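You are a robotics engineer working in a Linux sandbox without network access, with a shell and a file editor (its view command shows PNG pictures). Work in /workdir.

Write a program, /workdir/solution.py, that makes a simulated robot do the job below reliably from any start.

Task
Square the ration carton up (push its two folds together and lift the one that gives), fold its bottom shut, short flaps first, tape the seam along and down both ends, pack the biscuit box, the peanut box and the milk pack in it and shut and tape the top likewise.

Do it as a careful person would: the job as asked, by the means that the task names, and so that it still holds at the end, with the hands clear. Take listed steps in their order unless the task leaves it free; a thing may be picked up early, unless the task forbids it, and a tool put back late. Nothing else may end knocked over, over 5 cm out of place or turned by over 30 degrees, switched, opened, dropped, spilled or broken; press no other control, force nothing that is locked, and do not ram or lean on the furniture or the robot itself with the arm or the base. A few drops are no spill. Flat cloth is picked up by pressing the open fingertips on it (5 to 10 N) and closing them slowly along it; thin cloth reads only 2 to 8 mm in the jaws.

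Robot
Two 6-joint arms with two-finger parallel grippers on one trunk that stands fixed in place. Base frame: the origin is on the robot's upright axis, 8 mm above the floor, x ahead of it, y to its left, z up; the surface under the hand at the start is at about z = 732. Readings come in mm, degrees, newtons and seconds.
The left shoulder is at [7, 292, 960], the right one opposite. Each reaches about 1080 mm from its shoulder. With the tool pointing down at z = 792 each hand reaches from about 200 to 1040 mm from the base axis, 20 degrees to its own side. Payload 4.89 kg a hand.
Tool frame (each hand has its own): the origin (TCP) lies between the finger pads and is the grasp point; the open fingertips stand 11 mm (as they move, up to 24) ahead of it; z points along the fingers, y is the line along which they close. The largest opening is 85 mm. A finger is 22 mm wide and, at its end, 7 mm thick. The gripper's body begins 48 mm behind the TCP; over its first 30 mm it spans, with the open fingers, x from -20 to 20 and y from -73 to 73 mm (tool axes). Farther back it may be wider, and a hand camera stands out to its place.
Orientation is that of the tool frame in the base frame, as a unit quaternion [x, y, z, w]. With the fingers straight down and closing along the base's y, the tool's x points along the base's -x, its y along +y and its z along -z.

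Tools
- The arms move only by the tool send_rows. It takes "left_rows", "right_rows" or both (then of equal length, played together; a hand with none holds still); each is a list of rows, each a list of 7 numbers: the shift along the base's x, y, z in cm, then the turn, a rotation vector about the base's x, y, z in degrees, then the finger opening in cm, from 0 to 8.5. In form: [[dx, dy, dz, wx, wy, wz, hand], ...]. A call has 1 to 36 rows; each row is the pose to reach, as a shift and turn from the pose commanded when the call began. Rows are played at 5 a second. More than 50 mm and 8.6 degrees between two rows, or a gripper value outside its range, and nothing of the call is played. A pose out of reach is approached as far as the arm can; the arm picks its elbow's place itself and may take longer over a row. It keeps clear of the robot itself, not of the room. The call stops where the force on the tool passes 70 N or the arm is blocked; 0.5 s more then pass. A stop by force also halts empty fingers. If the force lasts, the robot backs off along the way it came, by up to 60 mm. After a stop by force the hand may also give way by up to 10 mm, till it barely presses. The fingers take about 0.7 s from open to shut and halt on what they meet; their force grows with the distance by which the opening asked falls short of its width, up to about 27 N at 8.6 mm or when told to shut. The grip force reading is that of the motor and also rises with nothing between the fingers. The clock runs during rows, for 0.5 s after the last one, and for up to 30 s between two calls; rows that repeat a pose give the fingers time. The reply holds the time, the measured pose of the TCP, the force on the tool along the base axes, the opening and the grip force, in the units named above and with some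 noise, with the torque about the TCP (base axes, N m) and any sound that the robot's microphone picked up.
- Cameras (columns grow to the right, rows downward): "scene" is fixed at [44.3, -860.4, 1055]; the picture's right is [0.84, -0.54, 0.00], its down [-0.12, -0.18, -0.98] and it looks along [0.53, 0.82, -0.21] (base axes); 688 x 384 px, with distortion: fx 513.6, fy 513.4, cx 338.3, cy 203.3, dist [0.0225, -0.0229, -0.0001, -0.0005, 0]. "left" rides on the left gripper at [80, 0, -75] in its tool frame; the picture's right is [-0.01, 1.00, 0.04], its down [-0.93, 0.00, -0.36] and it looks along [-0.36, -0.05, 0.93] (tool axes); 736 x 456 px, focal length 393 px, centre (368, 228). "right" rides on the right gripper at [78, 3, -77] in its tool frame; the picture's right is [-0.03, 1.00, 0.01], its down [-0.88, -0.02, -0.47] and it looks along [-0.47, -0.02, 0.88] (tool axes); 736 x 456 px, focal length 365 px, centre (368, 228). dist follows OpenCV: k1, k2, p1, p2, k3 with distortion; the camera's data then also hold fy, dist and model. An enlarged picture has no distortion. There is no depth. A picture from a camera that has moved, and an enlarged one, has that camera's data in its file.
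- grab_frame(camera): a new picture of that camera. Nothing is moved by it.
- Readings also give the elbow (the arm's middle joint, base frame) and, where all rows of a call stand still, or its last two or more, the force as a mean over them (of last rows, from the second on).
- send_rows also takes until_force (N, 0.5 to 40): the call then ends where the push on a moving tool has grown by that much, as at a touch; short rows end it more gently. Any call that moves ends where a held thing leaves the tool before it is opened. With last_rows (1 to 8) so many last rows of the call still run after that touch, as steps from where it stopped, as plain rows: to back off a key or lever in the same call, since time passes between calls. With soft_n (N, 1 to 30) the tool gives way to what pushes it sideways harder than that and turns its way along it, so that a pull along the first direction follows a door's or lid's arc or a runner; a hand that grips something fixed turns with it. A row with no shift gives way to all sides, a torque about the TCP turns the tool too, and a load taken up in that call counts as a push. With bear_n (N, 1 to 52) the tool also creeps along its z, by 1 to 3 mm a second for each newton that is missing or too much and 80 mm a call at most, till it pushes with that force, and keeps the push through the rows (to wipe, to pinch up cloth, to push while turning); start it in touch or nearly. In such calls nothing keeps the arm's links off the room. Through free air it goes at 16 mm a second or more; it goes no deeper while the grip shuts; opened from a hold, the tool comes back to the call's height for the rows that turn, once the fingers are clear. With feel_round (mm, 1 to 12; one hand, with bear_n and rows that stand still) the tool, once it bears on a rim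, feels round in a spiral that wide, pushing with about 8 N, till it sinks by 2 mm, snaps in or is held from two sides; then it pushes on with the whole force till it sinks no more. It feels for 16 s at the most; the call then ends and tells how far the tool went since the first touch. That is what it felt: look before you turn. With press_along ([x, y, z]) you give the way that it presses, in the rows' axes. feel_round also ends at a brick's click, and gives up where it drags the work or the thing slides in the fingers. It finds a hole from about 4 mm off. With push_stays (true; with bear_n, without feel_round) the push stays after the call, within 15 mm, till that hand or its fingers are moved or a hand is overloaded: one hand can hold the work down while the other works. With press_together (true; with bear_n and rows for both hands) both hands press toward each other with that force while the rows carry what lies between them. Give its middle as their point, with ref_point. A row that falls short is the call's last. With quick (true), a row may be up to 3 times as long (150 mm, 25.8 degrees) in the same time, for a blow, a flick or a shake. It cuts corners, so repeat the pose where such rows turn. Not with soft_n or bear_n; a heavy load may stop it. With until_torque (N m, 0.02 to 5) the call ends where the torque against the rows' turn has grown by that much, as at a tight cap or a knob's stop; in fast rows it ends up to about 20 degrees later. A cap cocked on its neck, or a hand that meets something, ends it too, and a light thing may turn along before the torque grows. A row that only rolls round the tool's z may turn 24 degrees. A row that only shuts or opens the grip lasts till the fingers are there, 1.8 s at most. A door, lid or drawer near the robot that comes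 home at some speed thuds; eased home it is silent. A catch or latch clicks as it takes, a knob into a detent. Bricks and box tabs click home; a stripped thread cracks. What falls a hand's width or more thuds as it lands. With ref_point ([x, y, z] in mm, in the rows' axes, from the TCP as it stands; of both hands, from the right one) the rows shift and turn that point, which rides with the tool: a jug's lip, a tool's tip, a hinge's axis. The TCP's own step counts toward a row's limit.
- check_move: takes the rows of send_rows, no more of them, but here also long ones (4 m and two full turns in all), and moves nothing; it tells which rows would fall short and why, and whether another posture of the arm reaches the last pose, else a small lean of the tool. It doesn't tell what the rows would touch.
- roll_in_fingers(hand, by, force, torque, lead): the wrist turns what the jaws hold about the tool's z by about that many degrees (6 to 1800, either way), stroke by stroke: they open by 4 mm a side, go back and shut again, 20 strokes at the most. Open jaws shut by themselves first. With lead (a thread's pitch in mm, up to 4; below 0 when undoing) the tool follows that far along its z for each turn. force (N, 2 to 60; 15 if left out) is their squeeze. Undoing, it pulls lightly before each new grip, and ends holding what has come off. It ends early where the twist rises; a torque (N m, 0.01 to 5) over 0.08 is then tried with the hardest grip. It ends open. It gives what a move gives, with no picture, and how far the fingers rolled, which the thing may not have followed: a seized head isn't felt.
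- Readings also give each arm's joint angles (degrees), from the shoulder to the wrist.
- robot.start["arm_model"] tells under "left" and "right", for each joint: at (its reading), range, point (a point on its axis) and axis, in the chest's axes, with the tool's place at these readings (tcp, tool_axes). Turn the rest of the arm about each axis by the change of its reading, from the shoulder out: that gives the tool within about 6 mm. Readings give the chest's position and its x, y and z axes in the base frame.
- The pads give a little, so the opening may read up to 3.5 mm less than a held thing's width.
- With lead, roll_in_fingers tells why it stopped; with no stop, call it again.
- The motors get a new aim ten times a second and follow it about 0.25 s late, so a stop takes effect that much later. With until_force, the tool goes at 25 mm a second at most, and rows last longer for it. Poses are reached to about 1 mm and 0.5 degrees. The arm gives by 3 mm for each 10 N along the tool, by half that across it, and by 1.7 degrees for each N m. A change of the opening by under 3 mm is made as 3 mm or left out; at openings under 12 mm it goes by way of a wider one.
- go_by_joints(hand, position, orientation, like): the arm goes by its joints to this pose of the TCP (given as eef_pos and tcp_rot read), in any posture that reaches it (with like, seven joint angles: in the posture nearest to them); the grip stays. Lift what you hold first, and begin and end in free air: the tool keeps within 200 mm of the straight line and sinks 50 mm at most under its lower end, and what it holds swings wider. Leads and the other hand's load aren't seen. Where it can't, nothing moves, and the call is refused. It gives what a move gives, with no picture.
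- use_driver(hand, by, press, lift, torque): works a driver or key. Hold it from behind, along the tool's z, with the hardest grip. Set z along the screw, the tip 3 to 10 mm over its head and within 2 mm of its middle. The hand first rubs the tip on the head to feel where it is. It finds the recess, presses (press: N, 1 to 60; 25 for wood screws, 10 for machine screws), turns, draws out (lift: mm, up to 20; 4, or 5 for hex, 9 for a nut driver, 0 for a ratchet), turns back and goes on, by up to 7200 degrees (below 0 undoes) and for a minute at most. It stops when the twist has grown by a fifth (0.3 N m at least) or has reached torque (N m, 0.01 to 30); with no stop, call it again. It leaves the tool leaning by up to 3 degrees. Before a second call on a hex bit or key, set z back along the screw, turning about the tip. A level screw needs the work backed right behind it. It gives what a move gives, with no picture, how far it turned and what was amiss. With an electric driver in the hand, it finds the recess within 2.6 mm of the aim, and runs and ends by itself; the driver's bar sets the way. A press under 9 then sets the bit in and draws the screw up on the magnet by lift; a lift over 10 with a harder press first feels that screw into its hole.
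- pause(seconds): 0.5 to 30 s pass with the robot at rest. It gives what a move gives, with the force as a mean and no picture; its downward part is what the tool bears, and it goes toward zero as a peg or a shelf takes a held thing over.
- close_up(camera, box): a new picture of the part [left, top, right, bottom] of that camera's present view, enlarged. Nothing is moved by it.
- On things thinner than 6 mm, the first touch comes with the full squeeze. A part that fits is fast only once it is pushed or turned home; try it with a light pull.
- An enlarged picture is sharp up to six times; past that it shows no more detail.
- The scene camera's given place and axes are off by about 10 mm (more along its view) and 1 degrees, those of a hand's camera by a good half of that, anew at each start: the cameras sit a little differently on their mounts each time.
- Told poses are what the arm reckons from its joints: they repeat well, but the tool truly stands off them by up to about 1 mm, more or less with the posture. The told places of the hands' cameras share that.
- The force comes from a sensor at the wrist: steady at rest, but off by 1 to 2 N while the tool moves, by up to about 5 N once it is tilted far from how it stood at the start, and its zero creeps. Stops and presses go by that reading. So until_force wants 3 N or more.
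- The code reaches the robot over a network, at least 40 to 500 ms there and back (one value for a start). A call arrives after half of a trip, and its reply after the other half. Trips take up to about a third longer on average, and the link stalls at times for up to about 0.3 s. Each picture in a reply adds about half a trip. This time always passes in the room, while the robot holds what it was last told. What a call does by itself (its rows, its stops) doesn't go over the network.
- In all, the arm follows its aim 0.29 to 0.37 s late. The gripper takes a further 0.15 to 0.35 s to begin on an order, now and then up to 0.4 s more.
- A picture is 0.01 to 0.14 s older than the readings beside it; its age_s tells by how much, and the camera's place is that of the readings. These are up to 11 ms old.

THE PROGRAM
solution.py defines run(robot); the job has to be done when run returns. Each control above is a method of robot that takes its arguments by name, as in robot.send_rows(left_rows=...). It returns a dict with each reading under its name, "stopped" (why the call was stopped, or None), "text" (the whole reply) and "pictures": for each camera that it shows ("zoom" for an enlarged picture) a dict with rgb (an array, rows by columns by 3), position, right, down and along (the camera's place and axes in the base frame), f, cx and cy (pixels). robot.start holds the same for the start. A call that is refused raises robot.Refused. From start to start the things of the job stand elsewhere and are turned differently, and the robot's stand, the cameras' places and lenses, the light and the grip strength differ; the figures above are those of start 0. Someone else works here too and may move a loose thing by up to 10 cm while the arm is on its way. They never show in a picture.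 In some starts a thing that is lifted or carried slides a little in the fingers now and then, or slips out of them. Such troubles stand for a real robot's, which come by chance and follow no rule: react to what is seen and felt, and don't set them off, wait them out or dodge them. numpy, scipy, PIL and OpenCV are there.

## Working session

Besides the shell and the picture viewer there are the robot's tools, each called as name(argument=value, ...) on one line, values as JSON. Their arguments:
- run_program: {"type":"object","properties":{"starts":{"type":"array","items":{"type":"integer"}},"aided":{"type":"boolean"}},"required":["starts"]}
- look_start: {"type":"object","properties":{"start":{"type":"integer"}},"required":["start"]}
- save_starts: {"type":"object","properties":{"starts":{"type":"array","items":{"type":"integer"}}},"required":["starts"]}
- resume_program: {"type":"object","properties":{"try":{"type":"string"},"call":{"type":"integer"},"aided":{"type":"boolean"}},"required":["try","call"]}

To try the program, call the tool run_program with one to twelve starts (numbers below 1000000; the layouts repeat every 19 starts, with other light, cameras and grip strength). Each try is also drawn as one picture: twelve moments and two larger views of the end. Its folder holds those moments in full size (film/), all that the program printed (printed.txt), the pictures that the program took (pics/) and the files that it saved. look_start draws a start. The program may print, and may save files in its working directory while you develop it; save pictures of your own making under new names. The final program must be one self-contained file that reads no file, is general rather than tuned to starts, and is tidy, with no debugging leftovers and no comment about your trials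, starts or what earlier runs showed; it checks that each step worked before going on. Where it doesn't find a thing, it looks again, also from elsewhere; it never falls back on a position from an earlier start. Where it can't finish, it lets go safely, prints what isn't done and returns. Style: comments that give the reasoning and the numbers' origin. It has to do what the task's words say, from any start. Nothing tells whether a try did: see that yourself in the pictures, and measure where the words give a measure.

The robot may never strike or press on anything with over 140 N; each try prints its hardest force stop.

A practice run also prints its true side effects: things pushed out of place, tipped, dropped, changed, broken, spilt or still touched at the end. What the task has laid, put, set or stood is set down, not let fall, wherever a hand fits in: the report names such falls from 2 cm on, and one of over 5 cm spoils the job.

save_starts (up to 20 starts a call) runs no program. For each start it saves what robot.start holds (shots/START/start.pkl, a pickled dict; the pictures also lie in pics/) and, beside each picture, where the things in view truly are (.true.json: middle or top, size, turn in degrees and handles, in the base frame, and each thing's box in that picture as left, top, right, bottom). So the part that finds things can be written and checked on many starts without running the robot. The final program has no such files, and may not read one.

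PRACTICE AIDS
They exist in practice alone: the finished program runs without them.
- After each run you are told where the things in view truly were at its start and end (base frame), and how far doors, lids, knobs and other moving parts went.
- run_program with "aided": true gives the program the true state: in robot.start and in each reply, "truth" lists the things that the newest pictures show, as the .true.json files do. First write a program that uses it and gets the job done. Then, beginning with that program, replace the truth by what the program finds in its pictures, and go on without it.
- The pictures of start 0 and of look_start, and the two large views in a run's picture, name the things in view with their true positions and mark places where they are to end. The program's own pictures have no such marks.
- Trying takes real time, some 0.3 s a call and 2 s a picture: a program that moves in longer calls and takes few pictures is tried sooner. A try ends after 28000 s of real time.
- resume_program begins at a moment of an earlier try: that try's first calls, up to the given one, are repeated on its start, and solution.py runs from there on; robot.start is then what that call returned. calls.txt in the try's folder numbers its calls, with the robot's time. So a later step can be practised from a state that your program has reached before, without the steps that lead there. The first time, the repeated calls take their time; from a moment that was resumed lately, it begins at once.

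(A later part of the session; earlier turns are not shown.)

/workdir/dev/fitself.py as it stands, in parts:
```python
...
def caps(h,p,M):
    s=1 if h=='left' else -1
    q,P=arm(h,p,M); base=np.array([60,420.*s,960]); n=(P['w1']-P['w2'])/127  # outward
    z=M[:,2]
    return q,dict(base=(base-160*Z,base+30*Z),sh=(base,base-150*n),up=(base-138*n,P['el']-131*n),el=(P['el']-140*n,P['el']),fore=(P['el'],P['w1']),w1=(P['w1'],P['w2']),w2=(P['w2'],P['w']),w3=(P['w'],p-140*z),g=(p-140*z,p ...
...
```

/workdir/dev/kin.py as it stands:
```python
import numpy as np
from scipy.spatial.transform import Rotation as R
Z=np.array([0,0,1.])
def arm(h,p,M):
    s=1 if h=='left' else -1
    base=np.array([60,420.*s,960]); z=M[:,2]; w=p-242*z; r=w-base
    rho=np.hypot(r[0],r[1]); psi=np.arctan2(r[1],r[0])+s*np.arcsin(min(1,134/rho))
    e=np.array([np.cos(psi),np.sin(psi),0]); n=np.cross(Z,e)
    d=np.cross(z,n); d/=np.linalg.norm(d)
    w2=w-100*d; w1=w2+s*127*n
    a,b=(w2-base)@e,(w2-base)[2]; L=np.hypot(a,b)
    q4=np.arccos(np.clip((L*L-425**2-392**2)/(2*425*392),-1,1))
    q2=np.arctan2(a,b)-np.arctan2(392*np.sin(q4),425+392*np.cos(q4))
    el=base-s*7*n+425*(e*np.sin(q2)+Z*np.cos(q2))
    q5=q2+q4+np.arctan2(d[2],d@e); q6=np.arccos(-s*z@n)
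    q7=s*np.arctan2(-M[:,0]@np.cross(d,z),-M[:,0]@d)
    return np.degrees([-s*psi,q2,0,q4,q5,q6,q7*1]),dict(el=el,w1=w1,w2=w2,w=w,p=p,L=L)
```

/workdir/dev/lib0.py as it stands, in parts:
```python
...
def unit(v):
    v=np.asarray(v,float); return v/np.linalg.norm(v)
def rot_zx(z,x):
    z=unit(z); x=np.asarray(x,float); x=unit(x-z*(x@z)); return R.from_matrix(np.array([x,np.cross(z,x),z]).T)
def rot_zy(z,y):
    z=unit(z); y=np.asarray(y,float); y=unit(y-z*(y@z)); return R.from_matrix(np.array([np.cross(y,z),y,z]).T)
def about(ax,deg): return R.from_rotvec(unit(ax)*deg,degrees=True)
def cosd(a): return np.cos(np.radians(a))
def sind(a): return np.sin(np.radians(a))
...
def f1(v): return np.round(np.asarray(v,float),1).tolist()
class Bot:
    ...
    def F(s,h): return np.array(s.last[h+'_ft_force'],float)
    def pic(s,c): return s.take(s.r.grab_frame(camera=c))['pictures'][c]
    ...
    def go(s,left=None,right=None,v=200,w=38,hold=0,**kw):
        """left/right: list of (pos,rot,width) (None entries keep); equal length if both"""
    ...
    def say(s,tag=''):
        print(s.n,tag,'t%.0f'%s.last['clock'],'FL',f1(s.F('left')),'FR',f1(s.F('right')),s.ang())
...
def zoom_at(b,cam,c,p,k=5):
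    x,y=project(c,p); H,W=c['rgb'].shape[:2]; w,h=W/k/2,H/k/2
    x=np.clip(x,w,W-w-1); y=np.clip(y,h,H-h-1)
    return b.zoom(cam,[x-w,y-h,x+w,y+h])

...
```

View /workdir/dev/m.png

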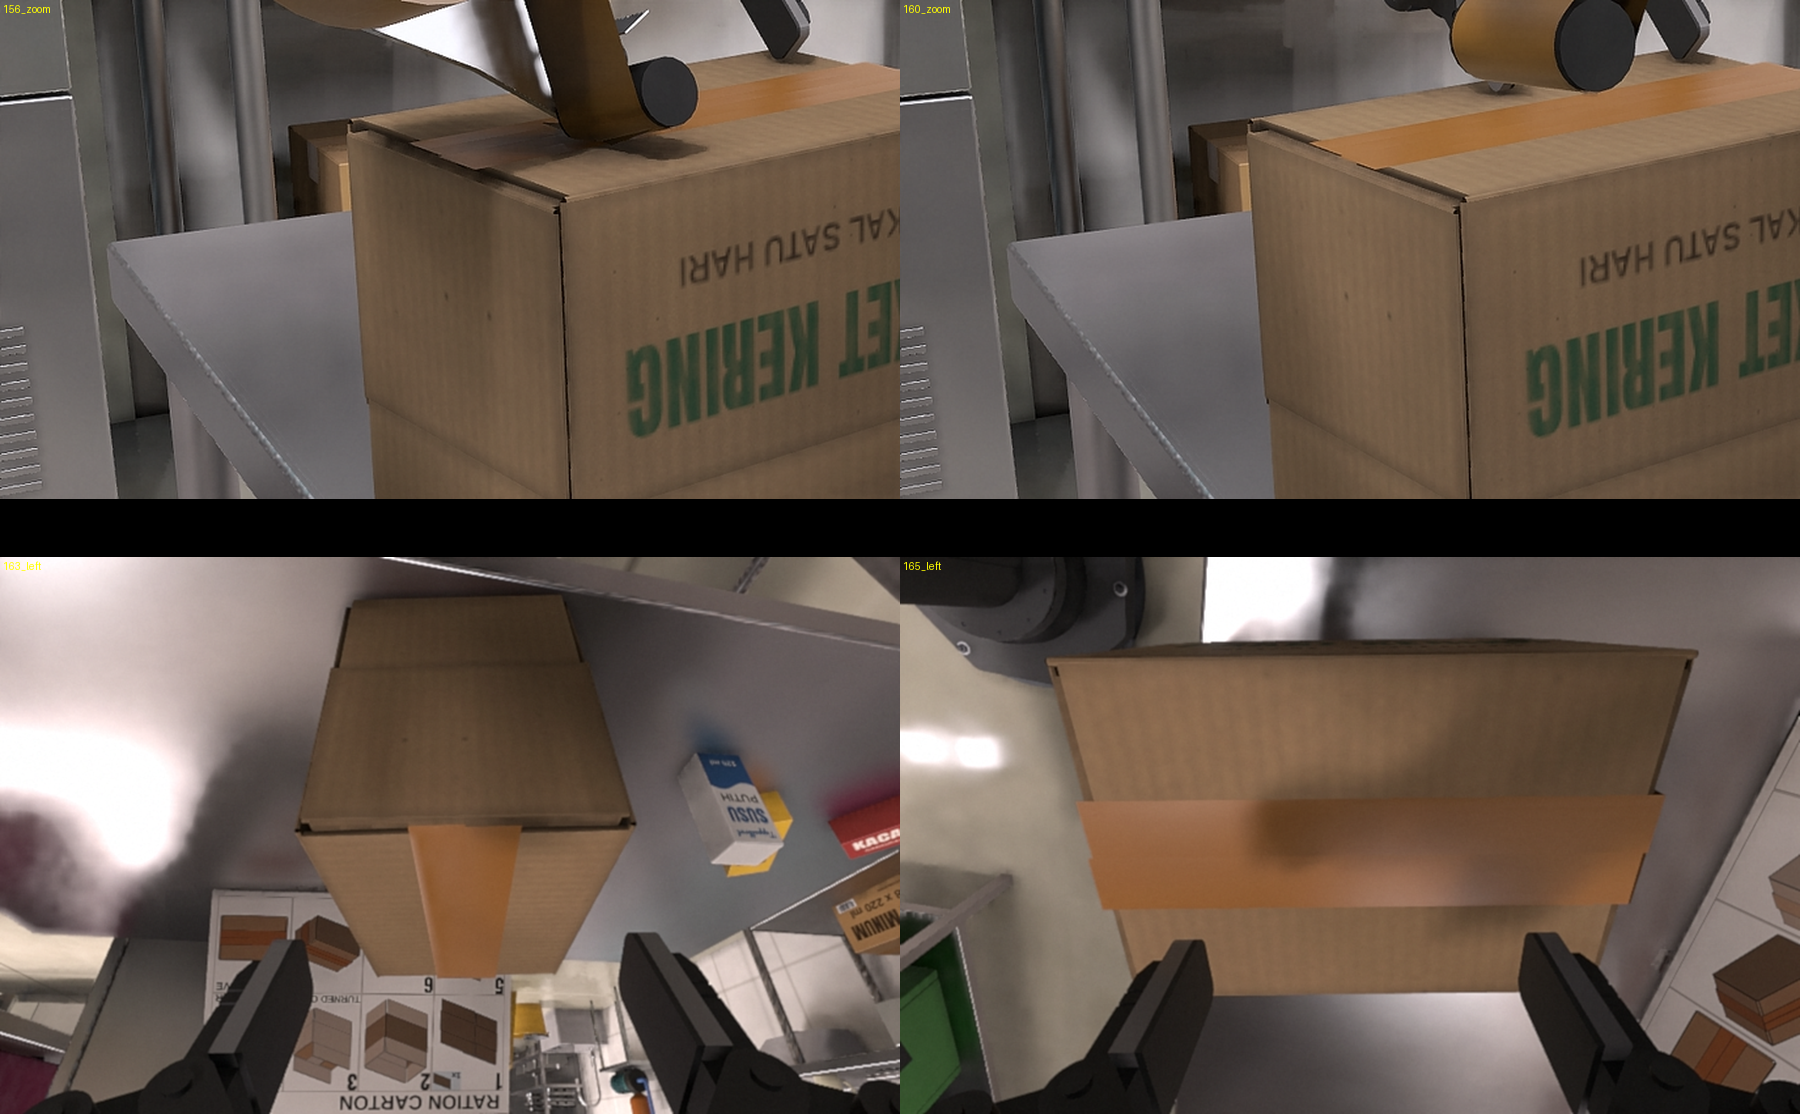

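```bash
cd /workdir
cat dev/e12.py; cd dev; cat > fitbody.py <<'E'
from fitself import *
for path,b in ev:
    if b and b[0]>1 and 'body' in b[2]:
        h=b[1]; s=1 if h=='left' else -1
        q,C=caps(h,*path[h][b[0]-1]); m=np.array([1,s,1])
        print(h[0],q,'tcp',C['tcp'][1]*m,'cam',C['cam'][0]*m,'w',C['w3'][0]*m,'w2',C['w2'][0]*m,'w1',C['w1'][0]*m,'el',C['el'][0]*m)
E
python3 fitbody.py | head -90
```

```text
def main(b):
    rng=np.random.default_rng(1); out=[]
    def rr(maxt):
        az=rng.uniform(0,360); return about([cosd(az),sind(az),0],rng.uniform(0,maxt))*about(Z,rng.uniform(-110,110))*DOWN
    row=lambda h,p,r,w:[*map(float,(p-b.cmd[h][0])/10),*map(float,(r*b.cmd[h][1].inv()).as_rotvec(degrees=True)),w]
    for i in range(420):
        if i<200:
            c=np.array([rng.uniform(350,750),rng.uniform(-300,-50),rng.uniform(850,1050)])
            rl,r2=rr(40),rr(45); d=np.array([rng.uniform(-150,150),0,rng.uniform(-50,200)]); w=8.5
            path={'left':[(c+[0,300-11*k,0],rl) for k in range(36)],'right':[(c+d+[0,-130+2*k,0],r2) for k in range(36)]}
        else:
            h=('left','right')[i%2]; s=1 if h=='left' else -1
            y=s*rng.uniform(-250,720); z=rng.uniform(750,1150); r=about([0,1,0],-rng.uniform(0,30))*rr(40)
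            path={h:[(np.array([560-12*k,y,z]),r) for k in range(36)]}; w=8.5
        try: r=b.r.check_move(**{h+'_rows':[row(h,p,q,w) for p,q in path[h]] for h in path})
        except b.r.Refused as e: print(e); continue
        out.append(({h:[(p,q.as_matrix()) for p,q in path[h]] for h in path},r['text']))
    pickle.dump(out,open('probe.pkl','wb'))
r [-36. -44.   0. 159. 123.  79. -88.] tcp [325. 389. 883.] cam [257. 457. 957.] w [ 267.  405. 1118.] w2 [ 187.  347. 1102.] w1 [ 113.  450. 1102.] el [ -94.  126. 1264.]
l [-14. -84.   0. 156. 104.  80.  48.] tcp [260. 290. 973.] cam [ 176.  225. 1030.] w [ 128.  299. 1175.] w2 [  46.  278. 1123.] w1 [  15.  401. 1123.] el [-313.  174. 1006.]
r [ 55.  22.   0. 133. 164.  89. 160.] tcp [212. -36. 777.] cam [226. -98. 880.] w [ 194.   -1. 1016.] w2 [ 137.   79. 1000.] w1 [ 241.  153. 1000.] el [  30.  207. 1355.]
r [ -29.   -1.    0.  159.  188.   67. -118.] tcp [464. 384. 880.] cam [418. 473. 948.] w [ 319.  412. 1072.] w2 [ 244.  370. 1021.] w1 [ 182.  480. 1021.] el [ 123.  287. 1385.]
l [-68. -55.   0. 143.  88.  87.  32.] tcp [248. 498. 973.] cam [ 258.  422. 1067.] w [ 239.  503. 1215.] w2 [ 201.  411. 1215.] w1 [  83.  459. 1215.] el [  65.   43. 1205.]
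l [-61. -15.   0. 161. 164.  78.  22.] tcp [356. 578. 854.] cam [317. 485. 922.] w [ 277.  536. 1079.] w2 [ 231.  453. 1047.] w1 [ 120.  514. 1047.] el [ 135.  252. 1370.]
r [ -51.  -53.    0.  122.   72.   80. -159.] tcp [ 284.  420. 1123.] cam [ 294.  501. 1213.] w [ 245.  437. 1362.] w2 [ 183.  359. 1357.] w1 [  84.  439. 1357.] el [ -36.   65. 1219.]
l [ -43.  -74.    0.  137.   84.   99. -120.] tcp [ 212.  432. 1068.] cam [ 177.  471. 1177.] w [ 176.  345. 1291.] w2 [ 108.  282. 1255.] w1 [  22.  375. 1255.] el [-141.   35. 1078.]
r [-65. -55.   0. 123.  38.  61. -77.] tcp [ 284.  306. 1116.] cam [ 186.  361. 1162.] w [ 224.  452. 1300.] w2 [ 187.  374. 1350.] w1 [  72.  429. 1350.] el [  43.   41. 1201.]
r [-87. -18.   0. 160. 110.  78. -53.] tcp [248. 482. 802.] cam [167. 487. 893.] w [ 205.  610. 1004.] w2 [ 200.  525. 1056.] w1 [  74.  532. 1056.] el [ 199.  283. 1365.]
l [ 67.  30.   0. 111. 118. 116. 134.] tcp [212. -23. 788.] cam [ 156. -126.  820.] w [ 148. -141.  989.] w2 [ 112.  -56. 1028.] w1 [ 230.   -8. 1028.] el [   5.  170. 1330.]
r [-66. -59.   0. 146. 105.  81. -15.] tcp [ 296.  532. 1007.] cam [ 224.  453. 1065.] w [ 231.  476. 1233.] w2 [ 193.  389. 1200.] w1 [  77.  441. 1200.] el [  46.   26. 1177.]
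l [-118.  -33.    0.  137.   62.   64. -163.] tcp [236. 600. 993.] cam [133. 665. 996.] w [  75.  680. 1155.] w2 [ 109.  615. 1222.] w1 [  -3.  556. 1222.] el [ 298.  284. 1317.]
r [-39. -37.   0. 160. 155. 102. -72.] tcp [332. 531. 935.] cam [ 238.  525. 1012.] w [ 266.  414. 1136.] w2 [ 200.  361. 1084.] w1 [ 120.  460. 1084.] el [ -47.  145. 1300.]
l [ 22.   4.   0. 161. 172.  74. -41.] tcp [224. 135. 786.] cam [189. 230. 853.] w [ 225.  208. 1017.] w2 [ 133.  246. 1005.] w1 [ 181.  363. 1005.] el [  33.  272. 1384.]
l [ -68.   -4.    0.  160.  184.   35. -133.] tcp [476. 561. 956.] cam [392. 643. 988.] w [ 267.  573. 1077.] w2 [ 234.  492. 1028.] w1 [ 116.  540. 1028.] el [ 184.  334. 1384.]
r [ 25.   5.   0. 152. 140.  99. 111.] tcp [212. 240. 764.] cam [220. 140. 832.] w [261. 177. 993.] w2 [ 175.  218. 1022.] w1 [ 229.  332. 1022.] el [  31.  271. 1383.]
r [ 50.  16.   0. 146. 185.  81. -11.] tcp [200. -14. 811.] cam [154.  86. 863.] w [ 171.   81. 1032.] w2 [111. 152. 994.] w1 [208. 234. 994.] el [  26.  233. 1368.]
l [ 51.   6.   0. 159. 186. 106. -60.] tcp [212. 124. 822.] cam [196. 208. 908.] w [ 108.  147. 1039.] w2 [  49.  220. 1004.] w1 [ 148.  299. 1004.] el [ -25.  291. 1382.]
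r [-44. -52.   0. 148.  79.  57. -47.] tcp [308. 289. 955.] cam [ 213.  335. 1015.] w [ 262.  427. 1148.] w2 [ 193.  362. 1178.] w1 [ 106.  454. 1178.] el [ -80.   84. 1224.]
r [ 21.  17.   0. 160. 193.  96.  63.] tcp [308. 206. 769.] cam [226. 152. 841.] w [ 239.  207. 1001.] w2 [149. 242. 974.] w1 [195. 360. 974.] el [ 125.  237. 1366.]
r [-47. -19.   0. 161. 164.  77.  11.] tcp [392. 504. 872.] cam [316. 429. 930.] w [ 293.  474. 1091.] w2 [ 230.  406. 1054.] w1 [ 137.  493. 1054.] el [  76.  221. 1363.]
l [ -14.   -7.    0.  160.  196.   62. -106.] tcp [452. 263. 943.] cam [411. 367. 991.] w [ 283.  338. 1099.] w2 [ 212.  320. 1031.] w1 [ 181.  443. 1031.] el [  45.  265. 1382.]
l [ -47.  -40.    0.  159.  103.   72. -105.] tcp [284. 353. 848.] cam [235. 449. 903.] w [ 271.  450. 1069.] w2 [ 206.  380. 1096.] w1 [ 113.  466. 1096.] el [ -18.  120. 1285.]
l [-11.  26.   0. 160. 209.  95.  18.] tcp [404. 371. 769.] cam [308. 320. 822.] w [316. 332. 991.] w2 [226. 315. 952.] w1 [202. 440. 952.] el [ 271.  311. 1342.]
r [-127.  -42.    0.  151.   91.   71.  -85.] tcp [164. 639. 904.] cam [ 74. 585. 964.] w [  59.  646. 1122.] w2 [ 116.  569. 1152.] w1 [  14.  493. 1152.] el [ 349.  278. 1274.]
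r [ -91.   17.    0.  160.  176.   57. -169.] tcp [320. 668. 772.] cam [256. 745. 840.] w [189. 667. 975.] w2 [191. 567. 976.] w1 [ 64. 564. 976.] el [ 204.  545. 1367.]
l [ -2. -24.   0. 160. 133.  51.  87.] tcp [260. 141. 872.] cam [263. 138. 994.] w [ 265.  294. 1060.] w2 [ 165.  290. 1066.] w1 [ 160.  417. 1066.] el [-105.  267. 1349.]
l [ -52.    2.    0.  160.  184.   48. -115.] tcp [476. 471. 885.] cam [400. 560. 917.] w [ 306.  516. 1051.] w2 [ 249.  444. 1013.] w1 [ 149.  522. 1013.] el [ 183.  339. 1385.]
l [-90. -48.   0. 159. 116.  92. -34.] tcp [188. 588. 869.] cam [147. 515. 957.] w [ 194.  570. 1111.] w2 [ 194.  470. 1103.] w1 [  67.  471. 1103.] el [ 206.  105. 1246.]
r [-45.  45.   0. 160. 253.  44. -83.] tcp [512. 433. 872.] cam [419. 511. 869.] w [299. 468. 981.] w2 [253. 422. 905.] w1 [163. 512. 905.] el [ 375.  525. 1263.]
l [-10.  -4.   0. 161. 162. 122.  59.] tcp [296. 456. 826.] cam [272. 344. 865.] w [ 302.  328. 1031.] w2 [ 204.  310. 1023.] w1 [ 181.  435. 1023.] el [  57.  270. 1384.]
r [-70. -56.   0. 148. 100.  71. -15.] tcp [320. 505. 970.] cam [ 244.  441. 1039.] w [ 234.  505. 1196.] w2 [ 200.  412. 1183.] w1 [  81.  456. 1183.] el [  77.   40. 1199.]
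l [-31.  -5.   0. 161. 178.  53.  24.] tcp [452. 328. 884.] cam [349. 302. 944.] w [ 315.  416. 1064.] w2 [ 236.  369. 1026.] w1 [ 171.  478. 1026.] el [ 104.  275. 1383.]
r [ 26. -20.   0. 160. 138. 100.  91.] tcp [200. 250. 820.] cam [162. 164. 896.] w [ 187.  209. 1058.] w2 [  97.  253. 1060.] w1 [ 153.  367. 1060.] el [-137.  353. 1359.]
l [-47. -34.   0. 160. 129. 107.  49.] tcp [236. 515. 854.] cam [260. 418. 923.] w [ 281.  461. 1086.] w2 [ 213.  388. 1082.] w1 [ 120.  474. 1082.] el [   7.  147. 1313.]
r [  6. -41.   0. 149.  95.  98. -88.] tcp [188. 306. 905.] cam [ 215.  369. 1006.] w [ 237.  266. 1139.] w2 [ 140.  277. 1161.] w1 [ 154.  403. 1161.] el [-232.  303. 1281.]
r [-10. -55.   0. 158. 104. 116. -59.] tcp [200. 416. 900.] cam [ 155.  429. 1011.] w [ 216.  312. 1118.] w2 [ 117.  294. 1116.] w1 [  95.  419. 1116.] el [-256.  213. 1204.]
l [-67. -57.   0. 128.  56.  78. -68.] tcp [ 248.  392. 1065.] cam [ 161.  419. 1145.] w [ 226.  466. 1294.] w2 [ 188.  378. 1319.] w1 [  71.  428. 1319.] el [  53.   33. 1189.]
r [-40. -34.   0. 138.  74.  79. -91.] tcp [260. 355. 959.] cam [ 229.  453. 1024.] w [ 322.  466. 1165.] w2 [ 256.  410. 1215.] w1 [ 174.  507. 1215.] el [ -26.  156. 1314.]
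r [ -92.  -29.    0.  140.   73.   67. -138.] tcp [284. 530. 952.] cam [196. 612. 967.] w [ 184.  663. 1128.] w2 [ 187.  584. 1189.] w1 [  61.  579. 1189.] el [ 215.  220. 1331.]
l [ -36.  -58.    0.  148.  121.  113. -100.] tcp [ 272.  524. 1049.] cam [ 212.  525. 1154.] w [ 232.  380. 1239.] w2 [ 163.  330. 1186.] w1 [  89.  432. 1186.] el [-146.   88. 1183.]
r [-115.  -58.    0.  146.   85.   82.  -57.] tcp [164. 597. 950.] cam [ 108.  530. 1035.] w [ 125.  598. 1189.] w2 [ 167.  507. 1196.] w1 [  52.  453. 1196.] el [ 346.  158. 1188.]
r [ -91.    5.    0.  161.  174.   82. -137.] tcp [224. 691. 782.] cam [157. 735. 874.] w [ 191.  654. 1019.] w2 [ 192.  556. 1004.] w1 [  65.  554. 1004.] el [ 206.  458. 1384.]
l [  1.  12.   0. 161. 200.  92.  57.] tcp [392. 287. 817.] cam [312. 219. 878.] w [ 282.  281. 1033.] w2 [193. 283. 987.] w1 [196. 410. 987.] el [ 143.  271. 1376.]
l [ 20. -45.   0. 158. 120.  98.  20.] tcp [200. 262. 877.] cam [108. 253. 956.] w [ 164.  241. 1116.] w2 [  71.  274. 1105.] w1 [ 113.  394. 1105.] el [-273.  383. 1260.]
r [-38. -58.   0. 152. 100.  87.   6.] tcp [272. 397. 925.] cam [ 204.  342. 1009.] w [ 244.  394. 1165.] w2 [ 166.  333. 1156.] w1 [  88.  433. 1156.] el [-135.   82. 1184.]
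r [ -45.  -30.    0.  159.  124.   98. -129.] tcp [248. 464. 830.] cam [257. 540. 924.] w [ 289.  458. 1068.] w2 [ 219.  388. 1079.] w1 [ 129.  478. 1079.] el [  12.  167. 1329.]
r [ 23. -14.   0. 156. 126. 112. -35.] tcp [200. 314. 818.] cam [172. 334. 934.] w [ 224.  206. 1033.] w2 [ 136.  243. 1061.] w1 [ 184.  360. 1061.] el [ -89.  323. 1373.]
r [-35. -81.   0. 142.  82. 103.  42.] tcp [ 188.  413. 1034.] cam [ 162.  306. 1085.] w [ 150.  319. 1254.] w2 [  73.  266. 1217.] w1 [   1.  371. 1217.] el [-202.   61. 1027.]
r [ -3. -14.   0. 160. 134.  97. -48.] tcp [224. 322. 789.] cam [192. 368. 897.] w [ 279.  296. 1023.] w2 [ 182.  292. 1046.] w1 [ 176.  419. 1046.] el [ -33.  268. 1373.]
l [-39. -72.   0. 156. 116.  70. -95.] tcp [344. 369. 988.] cam [ 259.  436. 1043.] w [ 200.  360. 1182.] w2 [ 133.  307. 1130.] w1 [  54.  406. 1130.] el [-164.   53. 1093.]
r [ 85.  21.   0. 102. 120. 142.  27.] tcp [ 164. -144.  990.] cam [  64.  -83. 1022.] w [ -26. -167. 1138.] w2 [ -34.  -68. 1143.] w1 [  93.  -57. 1143.] el [ -74.  259. 1358.]
r [  4.  36.   0. 162. 233. 101.  14.] tcp [404. 306. 796.] cam [289. 279. 822.] w [262. 272. 989.] w2 [181. 277. 930.] w1 [190. 404. 930.] el [ 299.  256. 1304.]
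l [-39. -67.   0. 150. 117.  77. -85.] tcp [ 344.  407. 1036.] cam [ 247.  454. 1092.] w [ 206.  366. 1231.] w2 [ 142.  314. 1175.] w1 [  61.  412. 1175.] el [-150.   57. 1123.]
l [-40.   6.   0. 160. 203.  78.   7.] tcp [452. 510. 870.] cam [356. 442. 898.] w [ 313.  457. 1061.] w2 [ 251.  405. 1002.] w1 [ 170.  503. 1002.] el [ 189.  336. 1383.]
r [-111.  -61.    0.  132.   62.   78. -142.] tcp [ 212.  545. 1047.] cam [ 123.  589. 1117.] w [ 151.  559. 1281.] w2 [ 186.  466. 1296.] w1 [  67.  421. 1296.] el [ 329.  124. 1167.]
l [ 84.  21.   0. 124. 164. 142. 173.] tcp [176. -93. 931.] cam [ 105. -159. 1004.] w [ -20.  -65. 1071.] w2 [ -30.   29. 1037.] w1 [  96.   43. 1037.] el [ -69.  252. 1357.]
r [-42.  54.   0. 156. 251.  66.  73.] tcp [488. 488. 768.] cam [440. 403. 840.] w [314. 467. 935.] w2 [258. 417. 870.] w1 [173. 512. 870.] el [ 416.  540. 1207.]
l [ -44.   -5.    0.  160.  174.   61. -119.] tcp [440. 439. 855.] cam [383. 529. 912.] w [ 312.  477. 1057.] w2 [ 244.  411. 1026.] w1 [ 156.  502. 1026.] el [ 136.  289. 1384.]
l [-69. -55.   0. 139. 128.  81. -21.] tcp [ 320.  620. 1147.] cam [ 240.  529. 1156.] w [ 225.  476. 1316.] w2 [ 199.  409. 1246.] w1 [  81.  455. 1246.] el [  73.   41. 1201.]
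l [ 18. -44.   0. 159. 126.  96. -53.] tcp [224. 254. 885.] cam [177. 325. 972.] w [ 171.  244. 1121.] w2 [  77.  274. 1101.] w1 [ 116.  395. 1101.] el [-265.  369. 1267.]
r [-48. -29.   0. 142.  79.  81. -74.] tcp [260. 388. 926.] cam [ 210.  466. 1004.] w [ 320.  511. 1126.] w2 [ 264.  448. 1181.] w1 [ 169.  533. 1181.] el [  34.  169. 1332.]
l [-41. -51.   0. 144.  90.  73. -67.] tcp [308. 362. 971.] cam [ 224.  418. 1038.] w [ 268.  423. 1202.] w2 [ 193.  358. 1206.] w1 [ 110.  454. 1206.] el [ -95.   92. 1226.]
r [ 53.  20.   0. 155. 188. 112.  81.] tcp [224. 135. 774.] cam [124.  90. 825.] w [120. 120. 992.] w2 [ 61. 198. 969.] w1 [162. 274. 969.] el [  30.  216. 1360.]
l [-54.  50.   0. 158. 231.  33. -24.] tcp [500. 452. 801.] cam [379. 447. 795.] w [307. 530. 924.] w2 [252. 456. 885.] w1 [150. 531. 885.] el [ 372.  598. 1231.]
l [-37. -19.   0. 160. 138.  86.  55.] tcp [308. 419. 812.] cam [310. 347. 910.] w [ 307.  438. 1054.] w2 [ 227.  378. 1058.] w1 [ 151.  479. 1058.] el [  36.  219. 1362.]
l [-43. -53.   0. 141.  98.  81.  52.] tcp [ 320.  425. 1014.] cam [ 304.  346. 1104.] w [ 262.  425. 1249.] w2 [ 190.  358. 1231.] w1 [ 103.  451. 1231.] el [ -88.   81. 1216.]
l [ -3. -41.   0. 145.  92.  93. -88.] tcp [212. 307. 926.] cam [ 226.  382. 1021.] w [ 266.  297. 1162.] w2 [ 169.  292. 1184.] w1 [ 162.  418. 1184.] el [-210.  259. 1282.]
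r [-18.   5.   0. 161. 177. 108.  13.] tcp [344. 447. 796.] cam [271. 376. 862.] w [ 323.  364. 1022.] w2 [ 230.  334. 1003.] w1 [ 191.  455. 1003.] el [ 144.  292. 1383.]
l [ 68.  39.   0. 112. 161. 118.  17.] tcp [ 260. -136.  750.] cam [169. -80. 807.] w [ 140. -147.  960.] w2 [104. -55. 944.] w1 [222.  -8. 944.] el [  23.  115. 1288.]
l [-61. -57.   0. 148.  94.  81.  28.] tcp [284. 466. 955.] cam [ 266.  389. 1047.] w [ 242.  472. 1193.] w2 [ 194.  384. 1187.] w1 [  83.  446. 1187.] el [  14.   36. 1189.]
r [-118.  -59.    0.  136.   73.   87.  -69.] tcp [ 140.  578. 1022.] cam [  83.  520. 1112.] w [ 124.  584. 1264.] w2 [ 171.  496. 1269.] w1 [  59.  436. 1269.] el [ 362.  167. 1176.]
l [-38. -77.   0. 142. 104.  63. -58.] tcp [ 332.  324. 1114.] cam [ 218.  363. 1128.] w [ 158.  326. 1282.] w2 [  97.  278. 1220.] w1 [  18.  378. 1220.] el [-175.   49. 1055.]
r [-36. -59.   0. 134. 109. 107.  41.] tcp [ 284.  501. 1147.] cam [ 255.  386. 1174.] w [ 218.  368. 1338.] w2 [ 151.  320. 1282.] w1 [  77.  424. 1282.] el [-150.   89. 1181.]
r [ 31. -14.   0. 160. 161. 120. -49.] tcp [284. 270. 872.] cam [219. 316. 964.] w [ 174.  195. 1074.] w2 [  92.  245. 1048.] w1 [ 157.  354. 1048.] el [-104.  347. 1372.]
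l [-40. -52.   0. 117.  57.  86.  24.] tcp [ 224.  361. 1132.] cam [ 196.  305. 1236.] w [ 240.  397. 1371.] w2 [ 165.  333. 1386.] w1 [  82.  430. 1386.] el [ -98.   92. 1224.]
r [-72. -55.   0. 119.  55.  71.  32.] tcp [ 284.  418. 1135.] cam [ 277.  367. 1245.] w [ 218.  476. 1361.] w2 [ 189.  382. 1376.] w1 [  68.  421. 1376.] el [  95.   43. 1203.]
r [-51. -30.   0. 160. 149.  81. -32.] tcp [356. 510. 880.] cam [256. 476. 939.] w [ 279.  475. 1107.] w2 [ 219.  402. 1075.] w1 [ 121.  483. 1075.] el [  39.  162. 1328.]
l [ 39.  11.   0. 157. 182.  96. 137.] tcp [236. 139. 782.] cam [225.  67. 879.] w [ 178.  154. 1016.] w2 [102. 215. 993.] w1 [181. 314. 993.] el [  32.  254. 1377.]
l [-68. -54.   0. 132.  90.  98. -13.] tcp [ 224.  554. 1079.] cam [ 184.  469. 1155.] w [ 235.  497. 1314.] w2 [ 199.  406. 1293.] w1 [  81.  453. 1293.] el [  68.   46. 1209.]
l [ -40.  -36.    0.  159.  103.   75. -137.] tcp [260. 328. 838.] cam [273. 437. 888.] w [ 279.  428. 1057.] w2 [ 207.  368. 1091.] w1 [ 126.  465. 1091.] el [ -38.  148. 1304.]
r [-38. -56.   0. 156. 114.  67. -67.] tcp [344. 354. 934.] cam [247. 407. 982.] w [ 246.  395. 1151.] w2 [ 169.  335. 1128.] w1 [  91.  435. 1128.] el [-126.   88. 1199.]
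r [-37. -58.   0. 118.  64.  78.  27.] tcp [ 248.  329. 1150.] cam [ 197.  270. 1243.] w [ 204.  362. 1386.] w2 [ 125.  301. 1379.] w1 [  48.  402. 1379.] el [-138.   85. 1185.]
l [-66. -32.   0. 160. 169.  68.   4.] tcp [392. 609. 979.] cam [317. 515. 992.] w [ 249.  511. 1147.] w2 [ 218.  443. 1081.] w1 [ 102.  495. 1081.] el [ 101.  156. 1322.]
r [ -50.  -54.    0.  149.  133.   92. -126.] tcp [ 332.  548. 1043.] cam [ 272.  571. 1146.] w [ 244.  430. 1235.] w2 [ 193.  369. 1174.] w1 [  95.  451. 1174.] el [ -49.   62. 1210.]
r [-50. -53.   0. 142.  95.  60.  -7.] tcp [ 368.  388. 1022.] cam [ 271.  358. 1088.] w [ 260.  450. 1230.] w2 [ 196.  374. 1219.] w1 [  99.  456. 1219.] el [ -45.   65. 1216.]
l [ -70.  -58.    0.  155.  105.   59. -170.] tcp [356. 479. 943.] cam [ 323.  563. 1024.] w [ 229.  496. 1148.] w2 [ 196.  403. 1135.] w1 [  76.  445. 1135.] el [  78.   32. 1187.]
r [-52. -44.   0. 160. 130.  80. -22.] tcp [332. 478. 888.] cam [239. 434. 953.] w [ 262.  459. 1119.] w2 [ 202.  383. 1095.] w1 [ 102.  462. 1095.] el [  -6.   99. 1268.]
```

```bash
cd /workdir
cat > dev/e17.py <<'E'
def edge(p,r,w=0,x=-11): return (np.asarray(p)-r.apply([x,0,24 if w==0 else 11]),r,w)
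def main(b):
    sc=b.pic('scene')
    o=np.array([666.7,-224.7,737.3]); u=unit([-213,8,0]); v=np.cross(Z,u)
    P=lambda x,y,z:o+x*u+y*v+z*Z
    hr=rot_zx(-Z*cosd(30)-u*sind(30),u)
    g=b.T['red tape gun']; G=about(Z,g['yaw']); go=np.array(g['centre']); go[2]=o[2]
    tau=38; gr=rot_zy([sind(tau),0,-cosd(tau)],[0,1,0]); gp=np.array([-62,-16.5,31.]); roller=np.array([141,-50,28.])
    r0=G*gr; p0=go+G.apply(gp)
    b.go(right=[(p0+120*Z,r0,50),(p0+50*Z,)])
    b.go(right=(p0,),v=40); b.say('at'); b.go(right=(None,None,0),hold=4); b.say('grip %s'%b.last['right_gripper_width']); zoom_at(b,'scene',sc,p0,2)
    def gun(p,el,d=u):
        gx=-(d*cosd(el)+Z*sind(el)); gz=np.cross(Z,d); Gr=rot_zx(gz,gx)
        return (p+Gr.apply(gp-roller),Gr*gr,0)
    b.go(right=[(p0+200*Z,),gun(P(-100,200,230),80),gun(P(-100,0,215),80),gun(P(-100,0,202),80)],hold=4); F0=b.F('right')
    def rep(t,pic=True,at=P(-20,0,185)):
        if pic: zoom_at(b,'scene',sc,at,3)
        print(b.n,t,'dF',f1(b.F('right')-F0),'FL',f1(b.F('left')))
    z=199
    def top(s,f,el=80):
        nonlocal z
        for i in range(7):
            b.go(right=gun(P(s,0,z),el),v=30,hold=3); e=f-(b.F('right')-F0)[2]
            if abs(e)<0.4: break
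            z-=0.35*e if e<f-0.4 else 1
        rep('top %d z %.1f'%(s,z),0)
    top(-100,1); top(-65,1); rep('')
    top(-65,2.2); top(-30,2.2); rep('')
    top(-30,5); top(-10,5); rep('')
    r2=rot_zx(-Z*cosd(45)+v*sind(45),-v)
    b.go(left=edge(P(85,0,240),hr,85,11),v=60); b.pic('scene'); b.say('left off')
    b.go(left=[edge(P(85,0,240),hr,85,11),edge(P(60,-120,260),r2,85,11),edge(P(-60,-120,260),r2,85,11)])
    b.go(right=[gun(P(-10,0,z+6),80),gun(P(30,0,z+6),80)],v=30,hold=3); rep('hover')
    top(30,5); top(60,5); rep('')
    b.go(left=edge(P(-60,-50,200),r2,85,11)); b.go(left=edge(P(-60,-50,173),r2,85,11),v=30)
    for dz in (10,20,30,45,60): b.go(right=gun(P(60,0,z+dz),80),v=40,hold=2); rep('up %d'%dz,0)
    b.go(right=[gun(P(140,0,220),50),gun(P(135,0,140),48)],hold=3); F0=b.F('right'); at=P(108,0,140)
    for s in (120,116,112): b.go(right=gun(P(s,0,140),48),v=30,hold=3); rep('wall %d'%s,s==112,at)
    b.go(right=gun(P(112,0,165),48),v=30,hold=3); rep('reverse',1,at)
    b.go(right=gun(P(112,0,90),48),v=30,hold=3); rep('down',1,at)
    b.go(right=[gun(P(135,0,90),50),gun(P(140,0,250),70)],v=100,hold=3); rep('away',1,at)
E
cat dev/lib0.py dev/e17.py > solution.py
```

```text
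(no output)
```

resume_program(try="016_start9", call=74, aided=true)

```text
start 9: the program crashed; ended at 198 s after 1 calls; force stops 0; side effects: wj carton back bottom is still touched; wj carton front bottom is still touched; picture: runs/020_start9/film.png
truly, at the start (base frame, mm): ration carton middle [664.0, -227.0, 739.0], turned -91.0 degrees; biscuit box middle [840.0, 89.0, 756.0], turned -165.0 degrees; ration carton inside top [614.0, -226.0, 811.0], turned -91.0 degrees; peanut box middle [834.0, 228.0, 754.0], turned 133.0 degrees; milk pack middle [739.0, 8.0, 788.0], turned -100.0 degrees; ration carton back bottom flap middle [570.0, -365.0, 748.0], turned to 0.0 degrees (shut 90.0, open 0.0); ration carton right bottom flap middle [573.0, -400.0, 742.0], turned to -0.0 degrees (shut 90.0, open 0.0); ration carton back wall middle [661.0, -367.0, 748.0], turned to 178.0 degrees (shut 90.0, open 0.0); ration carton right wall middle [661.0, -402.0, 742.0], turned to 2.0 degrees (shut 90.0, open 0.0); red tape gun middle [660.0, -577.0, 766.0], turned -25.0 degrees; ration carton right top flap middle [748.0, -403.0, 742.0], turned to -0.0 degrees (shut 90.0, open 0.0); ration carton back top flap middle [753.0, -368.0, 748.0], turned to 0.0 degrees (shut 90.0, open 0.0); ration carton front bottom flap middle [572.0, -225.0, 739.0], turned to 0.0 degrees (shut 90.0, open 0.0); ration carton left bottom flap middle [577.0, -190.0, 746.0], turned to 0.0 degrees (shut 90.0, open 0.0); ration carton left wall middle [664.0, -192.0, 746.0], turned to 2.0 degrees (shut 90.0, open 0.0); ration carton front top flap middle [755.0, -229.0, 739.0], turned to 0.0 degrees (shut 90.0, open 0.0)
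truly, at the end (base frame, mm): ration carton middle [670.0, -153.0, 864.0], turned 178.0 degrees; biscuit box middle [840.0, 89.0, 756.0], turned -165.0 degrees; ration carton inside top [667.0, -225.0, 914.0], turned 178.0 degrees; peanut box middle [834.0, 228.0, 754.0], turned 133.0 degrees; milk pack middle [739.0, 8.0, 788.0], turned -100.0 degrees; ration carton right bottom flap middle [595.0, -223.0, 916.0], turned to 89.7 degrees (shut 90.0, open 0.0); ration carton right wall middle [559.0, -221.0, 864.0], turned to 89.3 degrees (shut 90.0, open 0.0); ration carton back bottom flap middle [664.0, -261.0, 920.0], turned to 90.0 degrees (shut 90.0, open 0.0); ration carton front bottom flap middle [668.0, -189.0, 920.0], turned to 89.0 degrees (shut 90.0, open 0.0); ration carton back wall middle [663.0, -297.0, 864.0], turned to 90.7 degrees (shut 90.0, open 0.0); ration carton left bottom flap middle [737.0, -227.0, 916.0], turned to 89.7 degrees (shut 90.0, open 0.0); ration carton right top flap middle [559.0, -221.0, 777.0], turned to -0.0 degrees (shut 90.0, open 0.0); ration carton back top flap middle [663.0, -297.0, 773.0], turned to -0.2 degrees (shut 90.0, open 0.0); ration carton front top flap middle [670.0, -154.0, 773.0], turned to 1.2 degrees (shut 90.0, open 0.0); ration carton left wall middle [773.0, -229.0, 864.0], turned to 89.3 degrees (shut 90.0, open 0.0); ration carton left top flap middle [773.0, -229.0, 777.0], turned to 0.0 degrees (shut 90.0, open 0.0)
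truly, parts that move: ration carton back bottom flap turns from 90 (shut) to 0 (open) degrees: 0 at the start, 0 to 90 on the way, 90 at the end; ration carton right bottom flap turns from 90 (shut) to 0 (open) degrees: -0 at the start, -0 to 89.7 on the way, 89.7 at the end; ration carton back wall turns from 90 (shut) to 0 (open) degrees: 178 at the start, 90.3 to 178 on the way, 90.7 at the end; ration carton right wall turns from 90 (shut) to 0 (open) degrees: 2 at the start, 2 to 89.7 on the way, 89.3 at the end; ration carton right top flap turns from 90 (shut) to 0 (open) degrees: -0 at the start, -0 to -0 on the way, -0 at the end; ration carton back top flap turns from 90 (shut) to 0 (open) degrees: 0 at the start, -0.2 to 1.1 on the way, -0.2 at the end; ration carton front bottom flap turns from 90 (shut) to 0 (open) degrees: 0 at the start, 0 to 89 on the way, 89 at the end; ration carton left bottom flap turns from 90 (shut) to 0 (open) degrees: 0 at the start, 0 to 89.7 on the way, 89.7 at the end
Traceback (most recent call last):
  File "solution.py", line 91, in run
    try: main(b)
         ~~~~^^^
  File "solution.py", line 100, in main
    g=b.T['red tape gun']; G=about(Z,g['yaw']); go=np.array(g['centre']); go[2]=o[2]
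      ~~~^^^^^^^^^^^^^^^^
KeyError: 'red tape gun'
```

```bash
cd /workdir && sed -i "s/g=b.T\['red tape gun'\];/b.cmd['left']=list(edge(P(85,0,179)-[1.2,2,0],hr,85,11)); g=dict(yaw=-25,centre=[660.,-577,0]);/" dev/e17.py && cat dev/lib0.py dev/e17.py > solution.py
```

```text
(no output)
```

resume_program(try="016_start9", call=74, aided=true)

```text
start 9: the program ran to its end; ended at 334 s after 79 calls; force stops 0; side effects: wj carton front bottom is still touched; wj gun is still touched; picture: runs/021_start9/film.png
truly, at the start (base frame, mm): ration carton middle [664.0, -227.0, 739.0], turned -91.0 degrees; biscuit box middle [840.0, 89.0, 756.0], turned -165.0 degrees; ration carton inside top [614.0, -226.0, 811.0], turned -91.0 degrees; peanut box middle [834.0, 228.0, 754.0], turned 133.0 degrees; milk pack middle [739.0, 8.0, 788.0], turned -100.0 degrees; ration carton back bottom flap middle [570.0, -365.0, 748.0], turned to 0.0 degrees (shut 90.0, open 0.0); ration carton right bottom flap middle [573.0, -400.0, 742.0], turned to -0.0 degrees (shut 90.0, open 0.0); ration carton back wall middle [661.0, -367.0, 748.0], turned to 178.0 degrees (shut 90.0, open 0.0); ration carton right wall middle [661.0, -402.0, 742.0], turned to 2.0 degrees (shut 90.0, open 0.0); red tape gun middle [660.0, -577.0, 766.0], turned -25.0 degrees; ration carton right top flap middle [748.0, -403.0, 742.0], turned to -0.0 degrees (shut 90.0, open 0.0); ration carton back top flap middle [753.0, -368.0, 748.0], turned to 0.0 degrees (shut 90.0, open 0.0); ration carton front bottom flap middle [572.0, -225.0, 739.0], turned to 0.0 degrees (shut 90.0, open 0.0); ration carton left bottom flap middle [577.0, -190.0, 746.0], turned to 0.0 degrees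 (shut 90.0, open 0.0); ration carton left wall middle [664.0, -192.0, 746.0], turned to 2.0 degrees (shut 90.0, open 0.0); ration carton front top flap middle [755.0, -229.0, 739.0], turned to 0.0 degrees (shut 90.0, open 0.0)
truly, at the end (base frame, mm): ration carton middle [672.0, -155.0, 864.0], turned 178.0 degrees; biscuit box middle [840.0, 89.0, 756.0], turned -165.0 degrees; peanut box middle [834.0, 228.0, 754.0], turned 133.0 degrees; milk pack middle [739.0, 8.0, 788.0], turned -100.0 degrees; ration carton left bottom flap middle [744.0, -230.0, 916.0], turned to 90.0 degrees (shut 90.0, open 0.0); ration carton front bottom flap middle [671.0, -190.0, 919.0], turned to 90.3 degrees (shut 90.0, open 0.0); red tape gun middle [524.0, -218.0, 1142.0], turned 7.0 degrees; ration carton left wall middle [780.0, -230.0, 864.0], turned to 92.6 degrees (shut 90.0, open 0.0); ration carton back bottom flap middle [675.0, -272.0, 943.0], turned to 48.4 degrees (shut 90.0, open 0.0); ration carton right bottom flap middle [602.0, -223.0, 916.0], turned to 90.0 degrees (shut 90.0, open 0.0); ration carton back wall middle [674.0, -298.0, 864.0], turned to 87.4 degrees (shut 90.0, open 0.0); ration carton front top flap middle [672.0, -155.0, 773.0], turned to 0.8 degrees (shut 90.0, open 0.0); ration carton right wall middle [566.0, -223.0, 864.0], turned to 92.6 degrees (shut 90.0, open 0.0); ration carton back top flap middle [674.0, -298.0, 773.0], turned to 0.8 degrees (shut 90.0, open 0.0); ration carton right top flap middle [566.0, -223.0, 777.0], turned to -0.0 degrees (shut 90.0, open 0.0); leaflet middle [1063.0, -387.0, 870.0], turned -98.0 degrees
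truly, parts that move: ration carton back bottom flap turns from 90 (shut) to 0 (open) degrees: 0 at the start, 0 to 90.3 on the way, 48.4 at the end; ration carton right bottom flap turns from 90 (shut) to 0 (open) degrees: -0 at the start, -0 to 90 on the way, 90 at the end; ration carton back wall turns from 90 (shut) to 0 (open) degrees: 178 at the start, 87.4 to 178 on the way, 87.4 at the end; ration carton right wall turns from 90 (shut) to 0 (open) degrees: 2 at the start, 2 to 92.6 on the way, 92.6 at the end; ration carton right top flap turns from 90 (shut) to 0 (open) degrees: -0 at the start, -0 to -0 on the way, -0 at the end; ration carton back top flap turns from 90 (shut) to 0 (open) degrees: 0 at the start, -0.6 to 2.2 on the way, 0.8 at the end; ration carton front bottom flap turns from 90 (shut) to 0 (open) degrees: 0 at the start, 0 to 90.3 on the way, 90.3 at the end; ration carton left bottom flap turns from 90 (shut) to 0 (open) degrees: 0 at the start, 0 to 90 on the way, 90 at the end
3 at t204 FL [-5.6, -0.4, 13.8] FR [0.1, 0.5, -1.6] W 89 B(l,r,f,b) 89 89 89 90 T 0? 0 1 0 C [670, -153, 864] y178.0 t90
4 grip 22.0 t207 FL [-6.0, 0.2, 14.3] FR [0.7, 0.0, -1.7] W 89 B(l,r,f,b) 89 89 89 90 T 0? 0 1 0 C [670, -153, 864] y178.0 t90
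7 top -100 z 199.0 dF [0.3, 0.1, 0.6] FL [-5.0, -0.3, 13.5]
9 top -65 z 198.0 dF [-0.1, 0.2, 1.3] FL [-4.5, -0.7, 13.1]
10  dF [-0.1, 0.2, 1.3] FL [-4.5, -0.7, 13.1]
17 top -65 z 196.9 dF [0.1, -0.1, 1.4] FL [-4.3, -0.4, 13.2]
24 top -30 z 197.2 dF [0.2, -0.1, -0.6] FL [-4.8, -0.6, 13.1]
25  dF [0.2, -0.1, -0.6] FL [-4.8, -0.6, 13.1]
32 top -30 z 196.9 dF [0.7, 0.3, 3.1] FL [-4.1, -0.6, 12.9]
39 top -10 z 197.3 dF [0.3, 0.2, 5.7] FL [-3.8, -0.7, 13.2]
40  dF [0.3, 0.2, 5.7] FL [-3.8, -0.7, 13.2]
   call 41 ['stopped in row 4 (left hand): the held thing left the tool; the commanded pose is now the measured one']
43 left off t271 FL [-1.3, 0.5, 0.2] FR [0.1, 0.5, 0.2] W 89 B(l,r,f,b) 90 90 90 53 T 0? 0 0 2 C [670, -156, 864] y178.0 t90
46 hover dF [0.8, 0.8, 2.2] FL [0.3, 1.6, -0.1]
53 top 30 z 197.7 dF [0.4, 0.6, 4.0] FL [0.7, 1.4, 0.3]
60 top 60 z 197.7 dF [1.1, 0.4, 3.4] FL [0.2, 1.4, 0.1]
61  dF [1.1, 0.4, 3.4] FL [0.2, 1.4, 0.1]
64 up 10 dF [0.0, 0.3, -1.7] FL [0.5, 1.0, 17.1]
65 up 20 dF [-0.2, 0.1, -1.0] FL [0.3, 1.0, 16.8]
66 up 30 dF [0.1, 0.6, -1.1] FL [0.3, 1.1, 17.1]
67 up 45 dF [0.3, 0.3, -1.2] FL [0.4, 1.0, 17.4]
68 up 60 dF [-0.1, 0.1, -0.7] FL [0.3, 0.7, 17.1]
70 wall 120 dF [-3.4, -0.1, 0.6] FL [1.5, 0.4, 17.3]
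71 wall 116 dF [-3.7, -0.2, 0.8] FL [1.3, 1.2, 17.4]
73 wall 112 dF [-6.3, 0.2, 2.0] FL [1.7, 1.1, 16.9]
75 reverse dF [-2.7, 0.0, -1.0] FL [1.6, 1.1, 17.1]
77 down dF [-21.2, -1.3, 11.7] FL [12.2, 2.0, 15.1]
79 away dF [0.1, -0.3, -0.2] FL [4.8, 1.6, 16.4]
real 218
```

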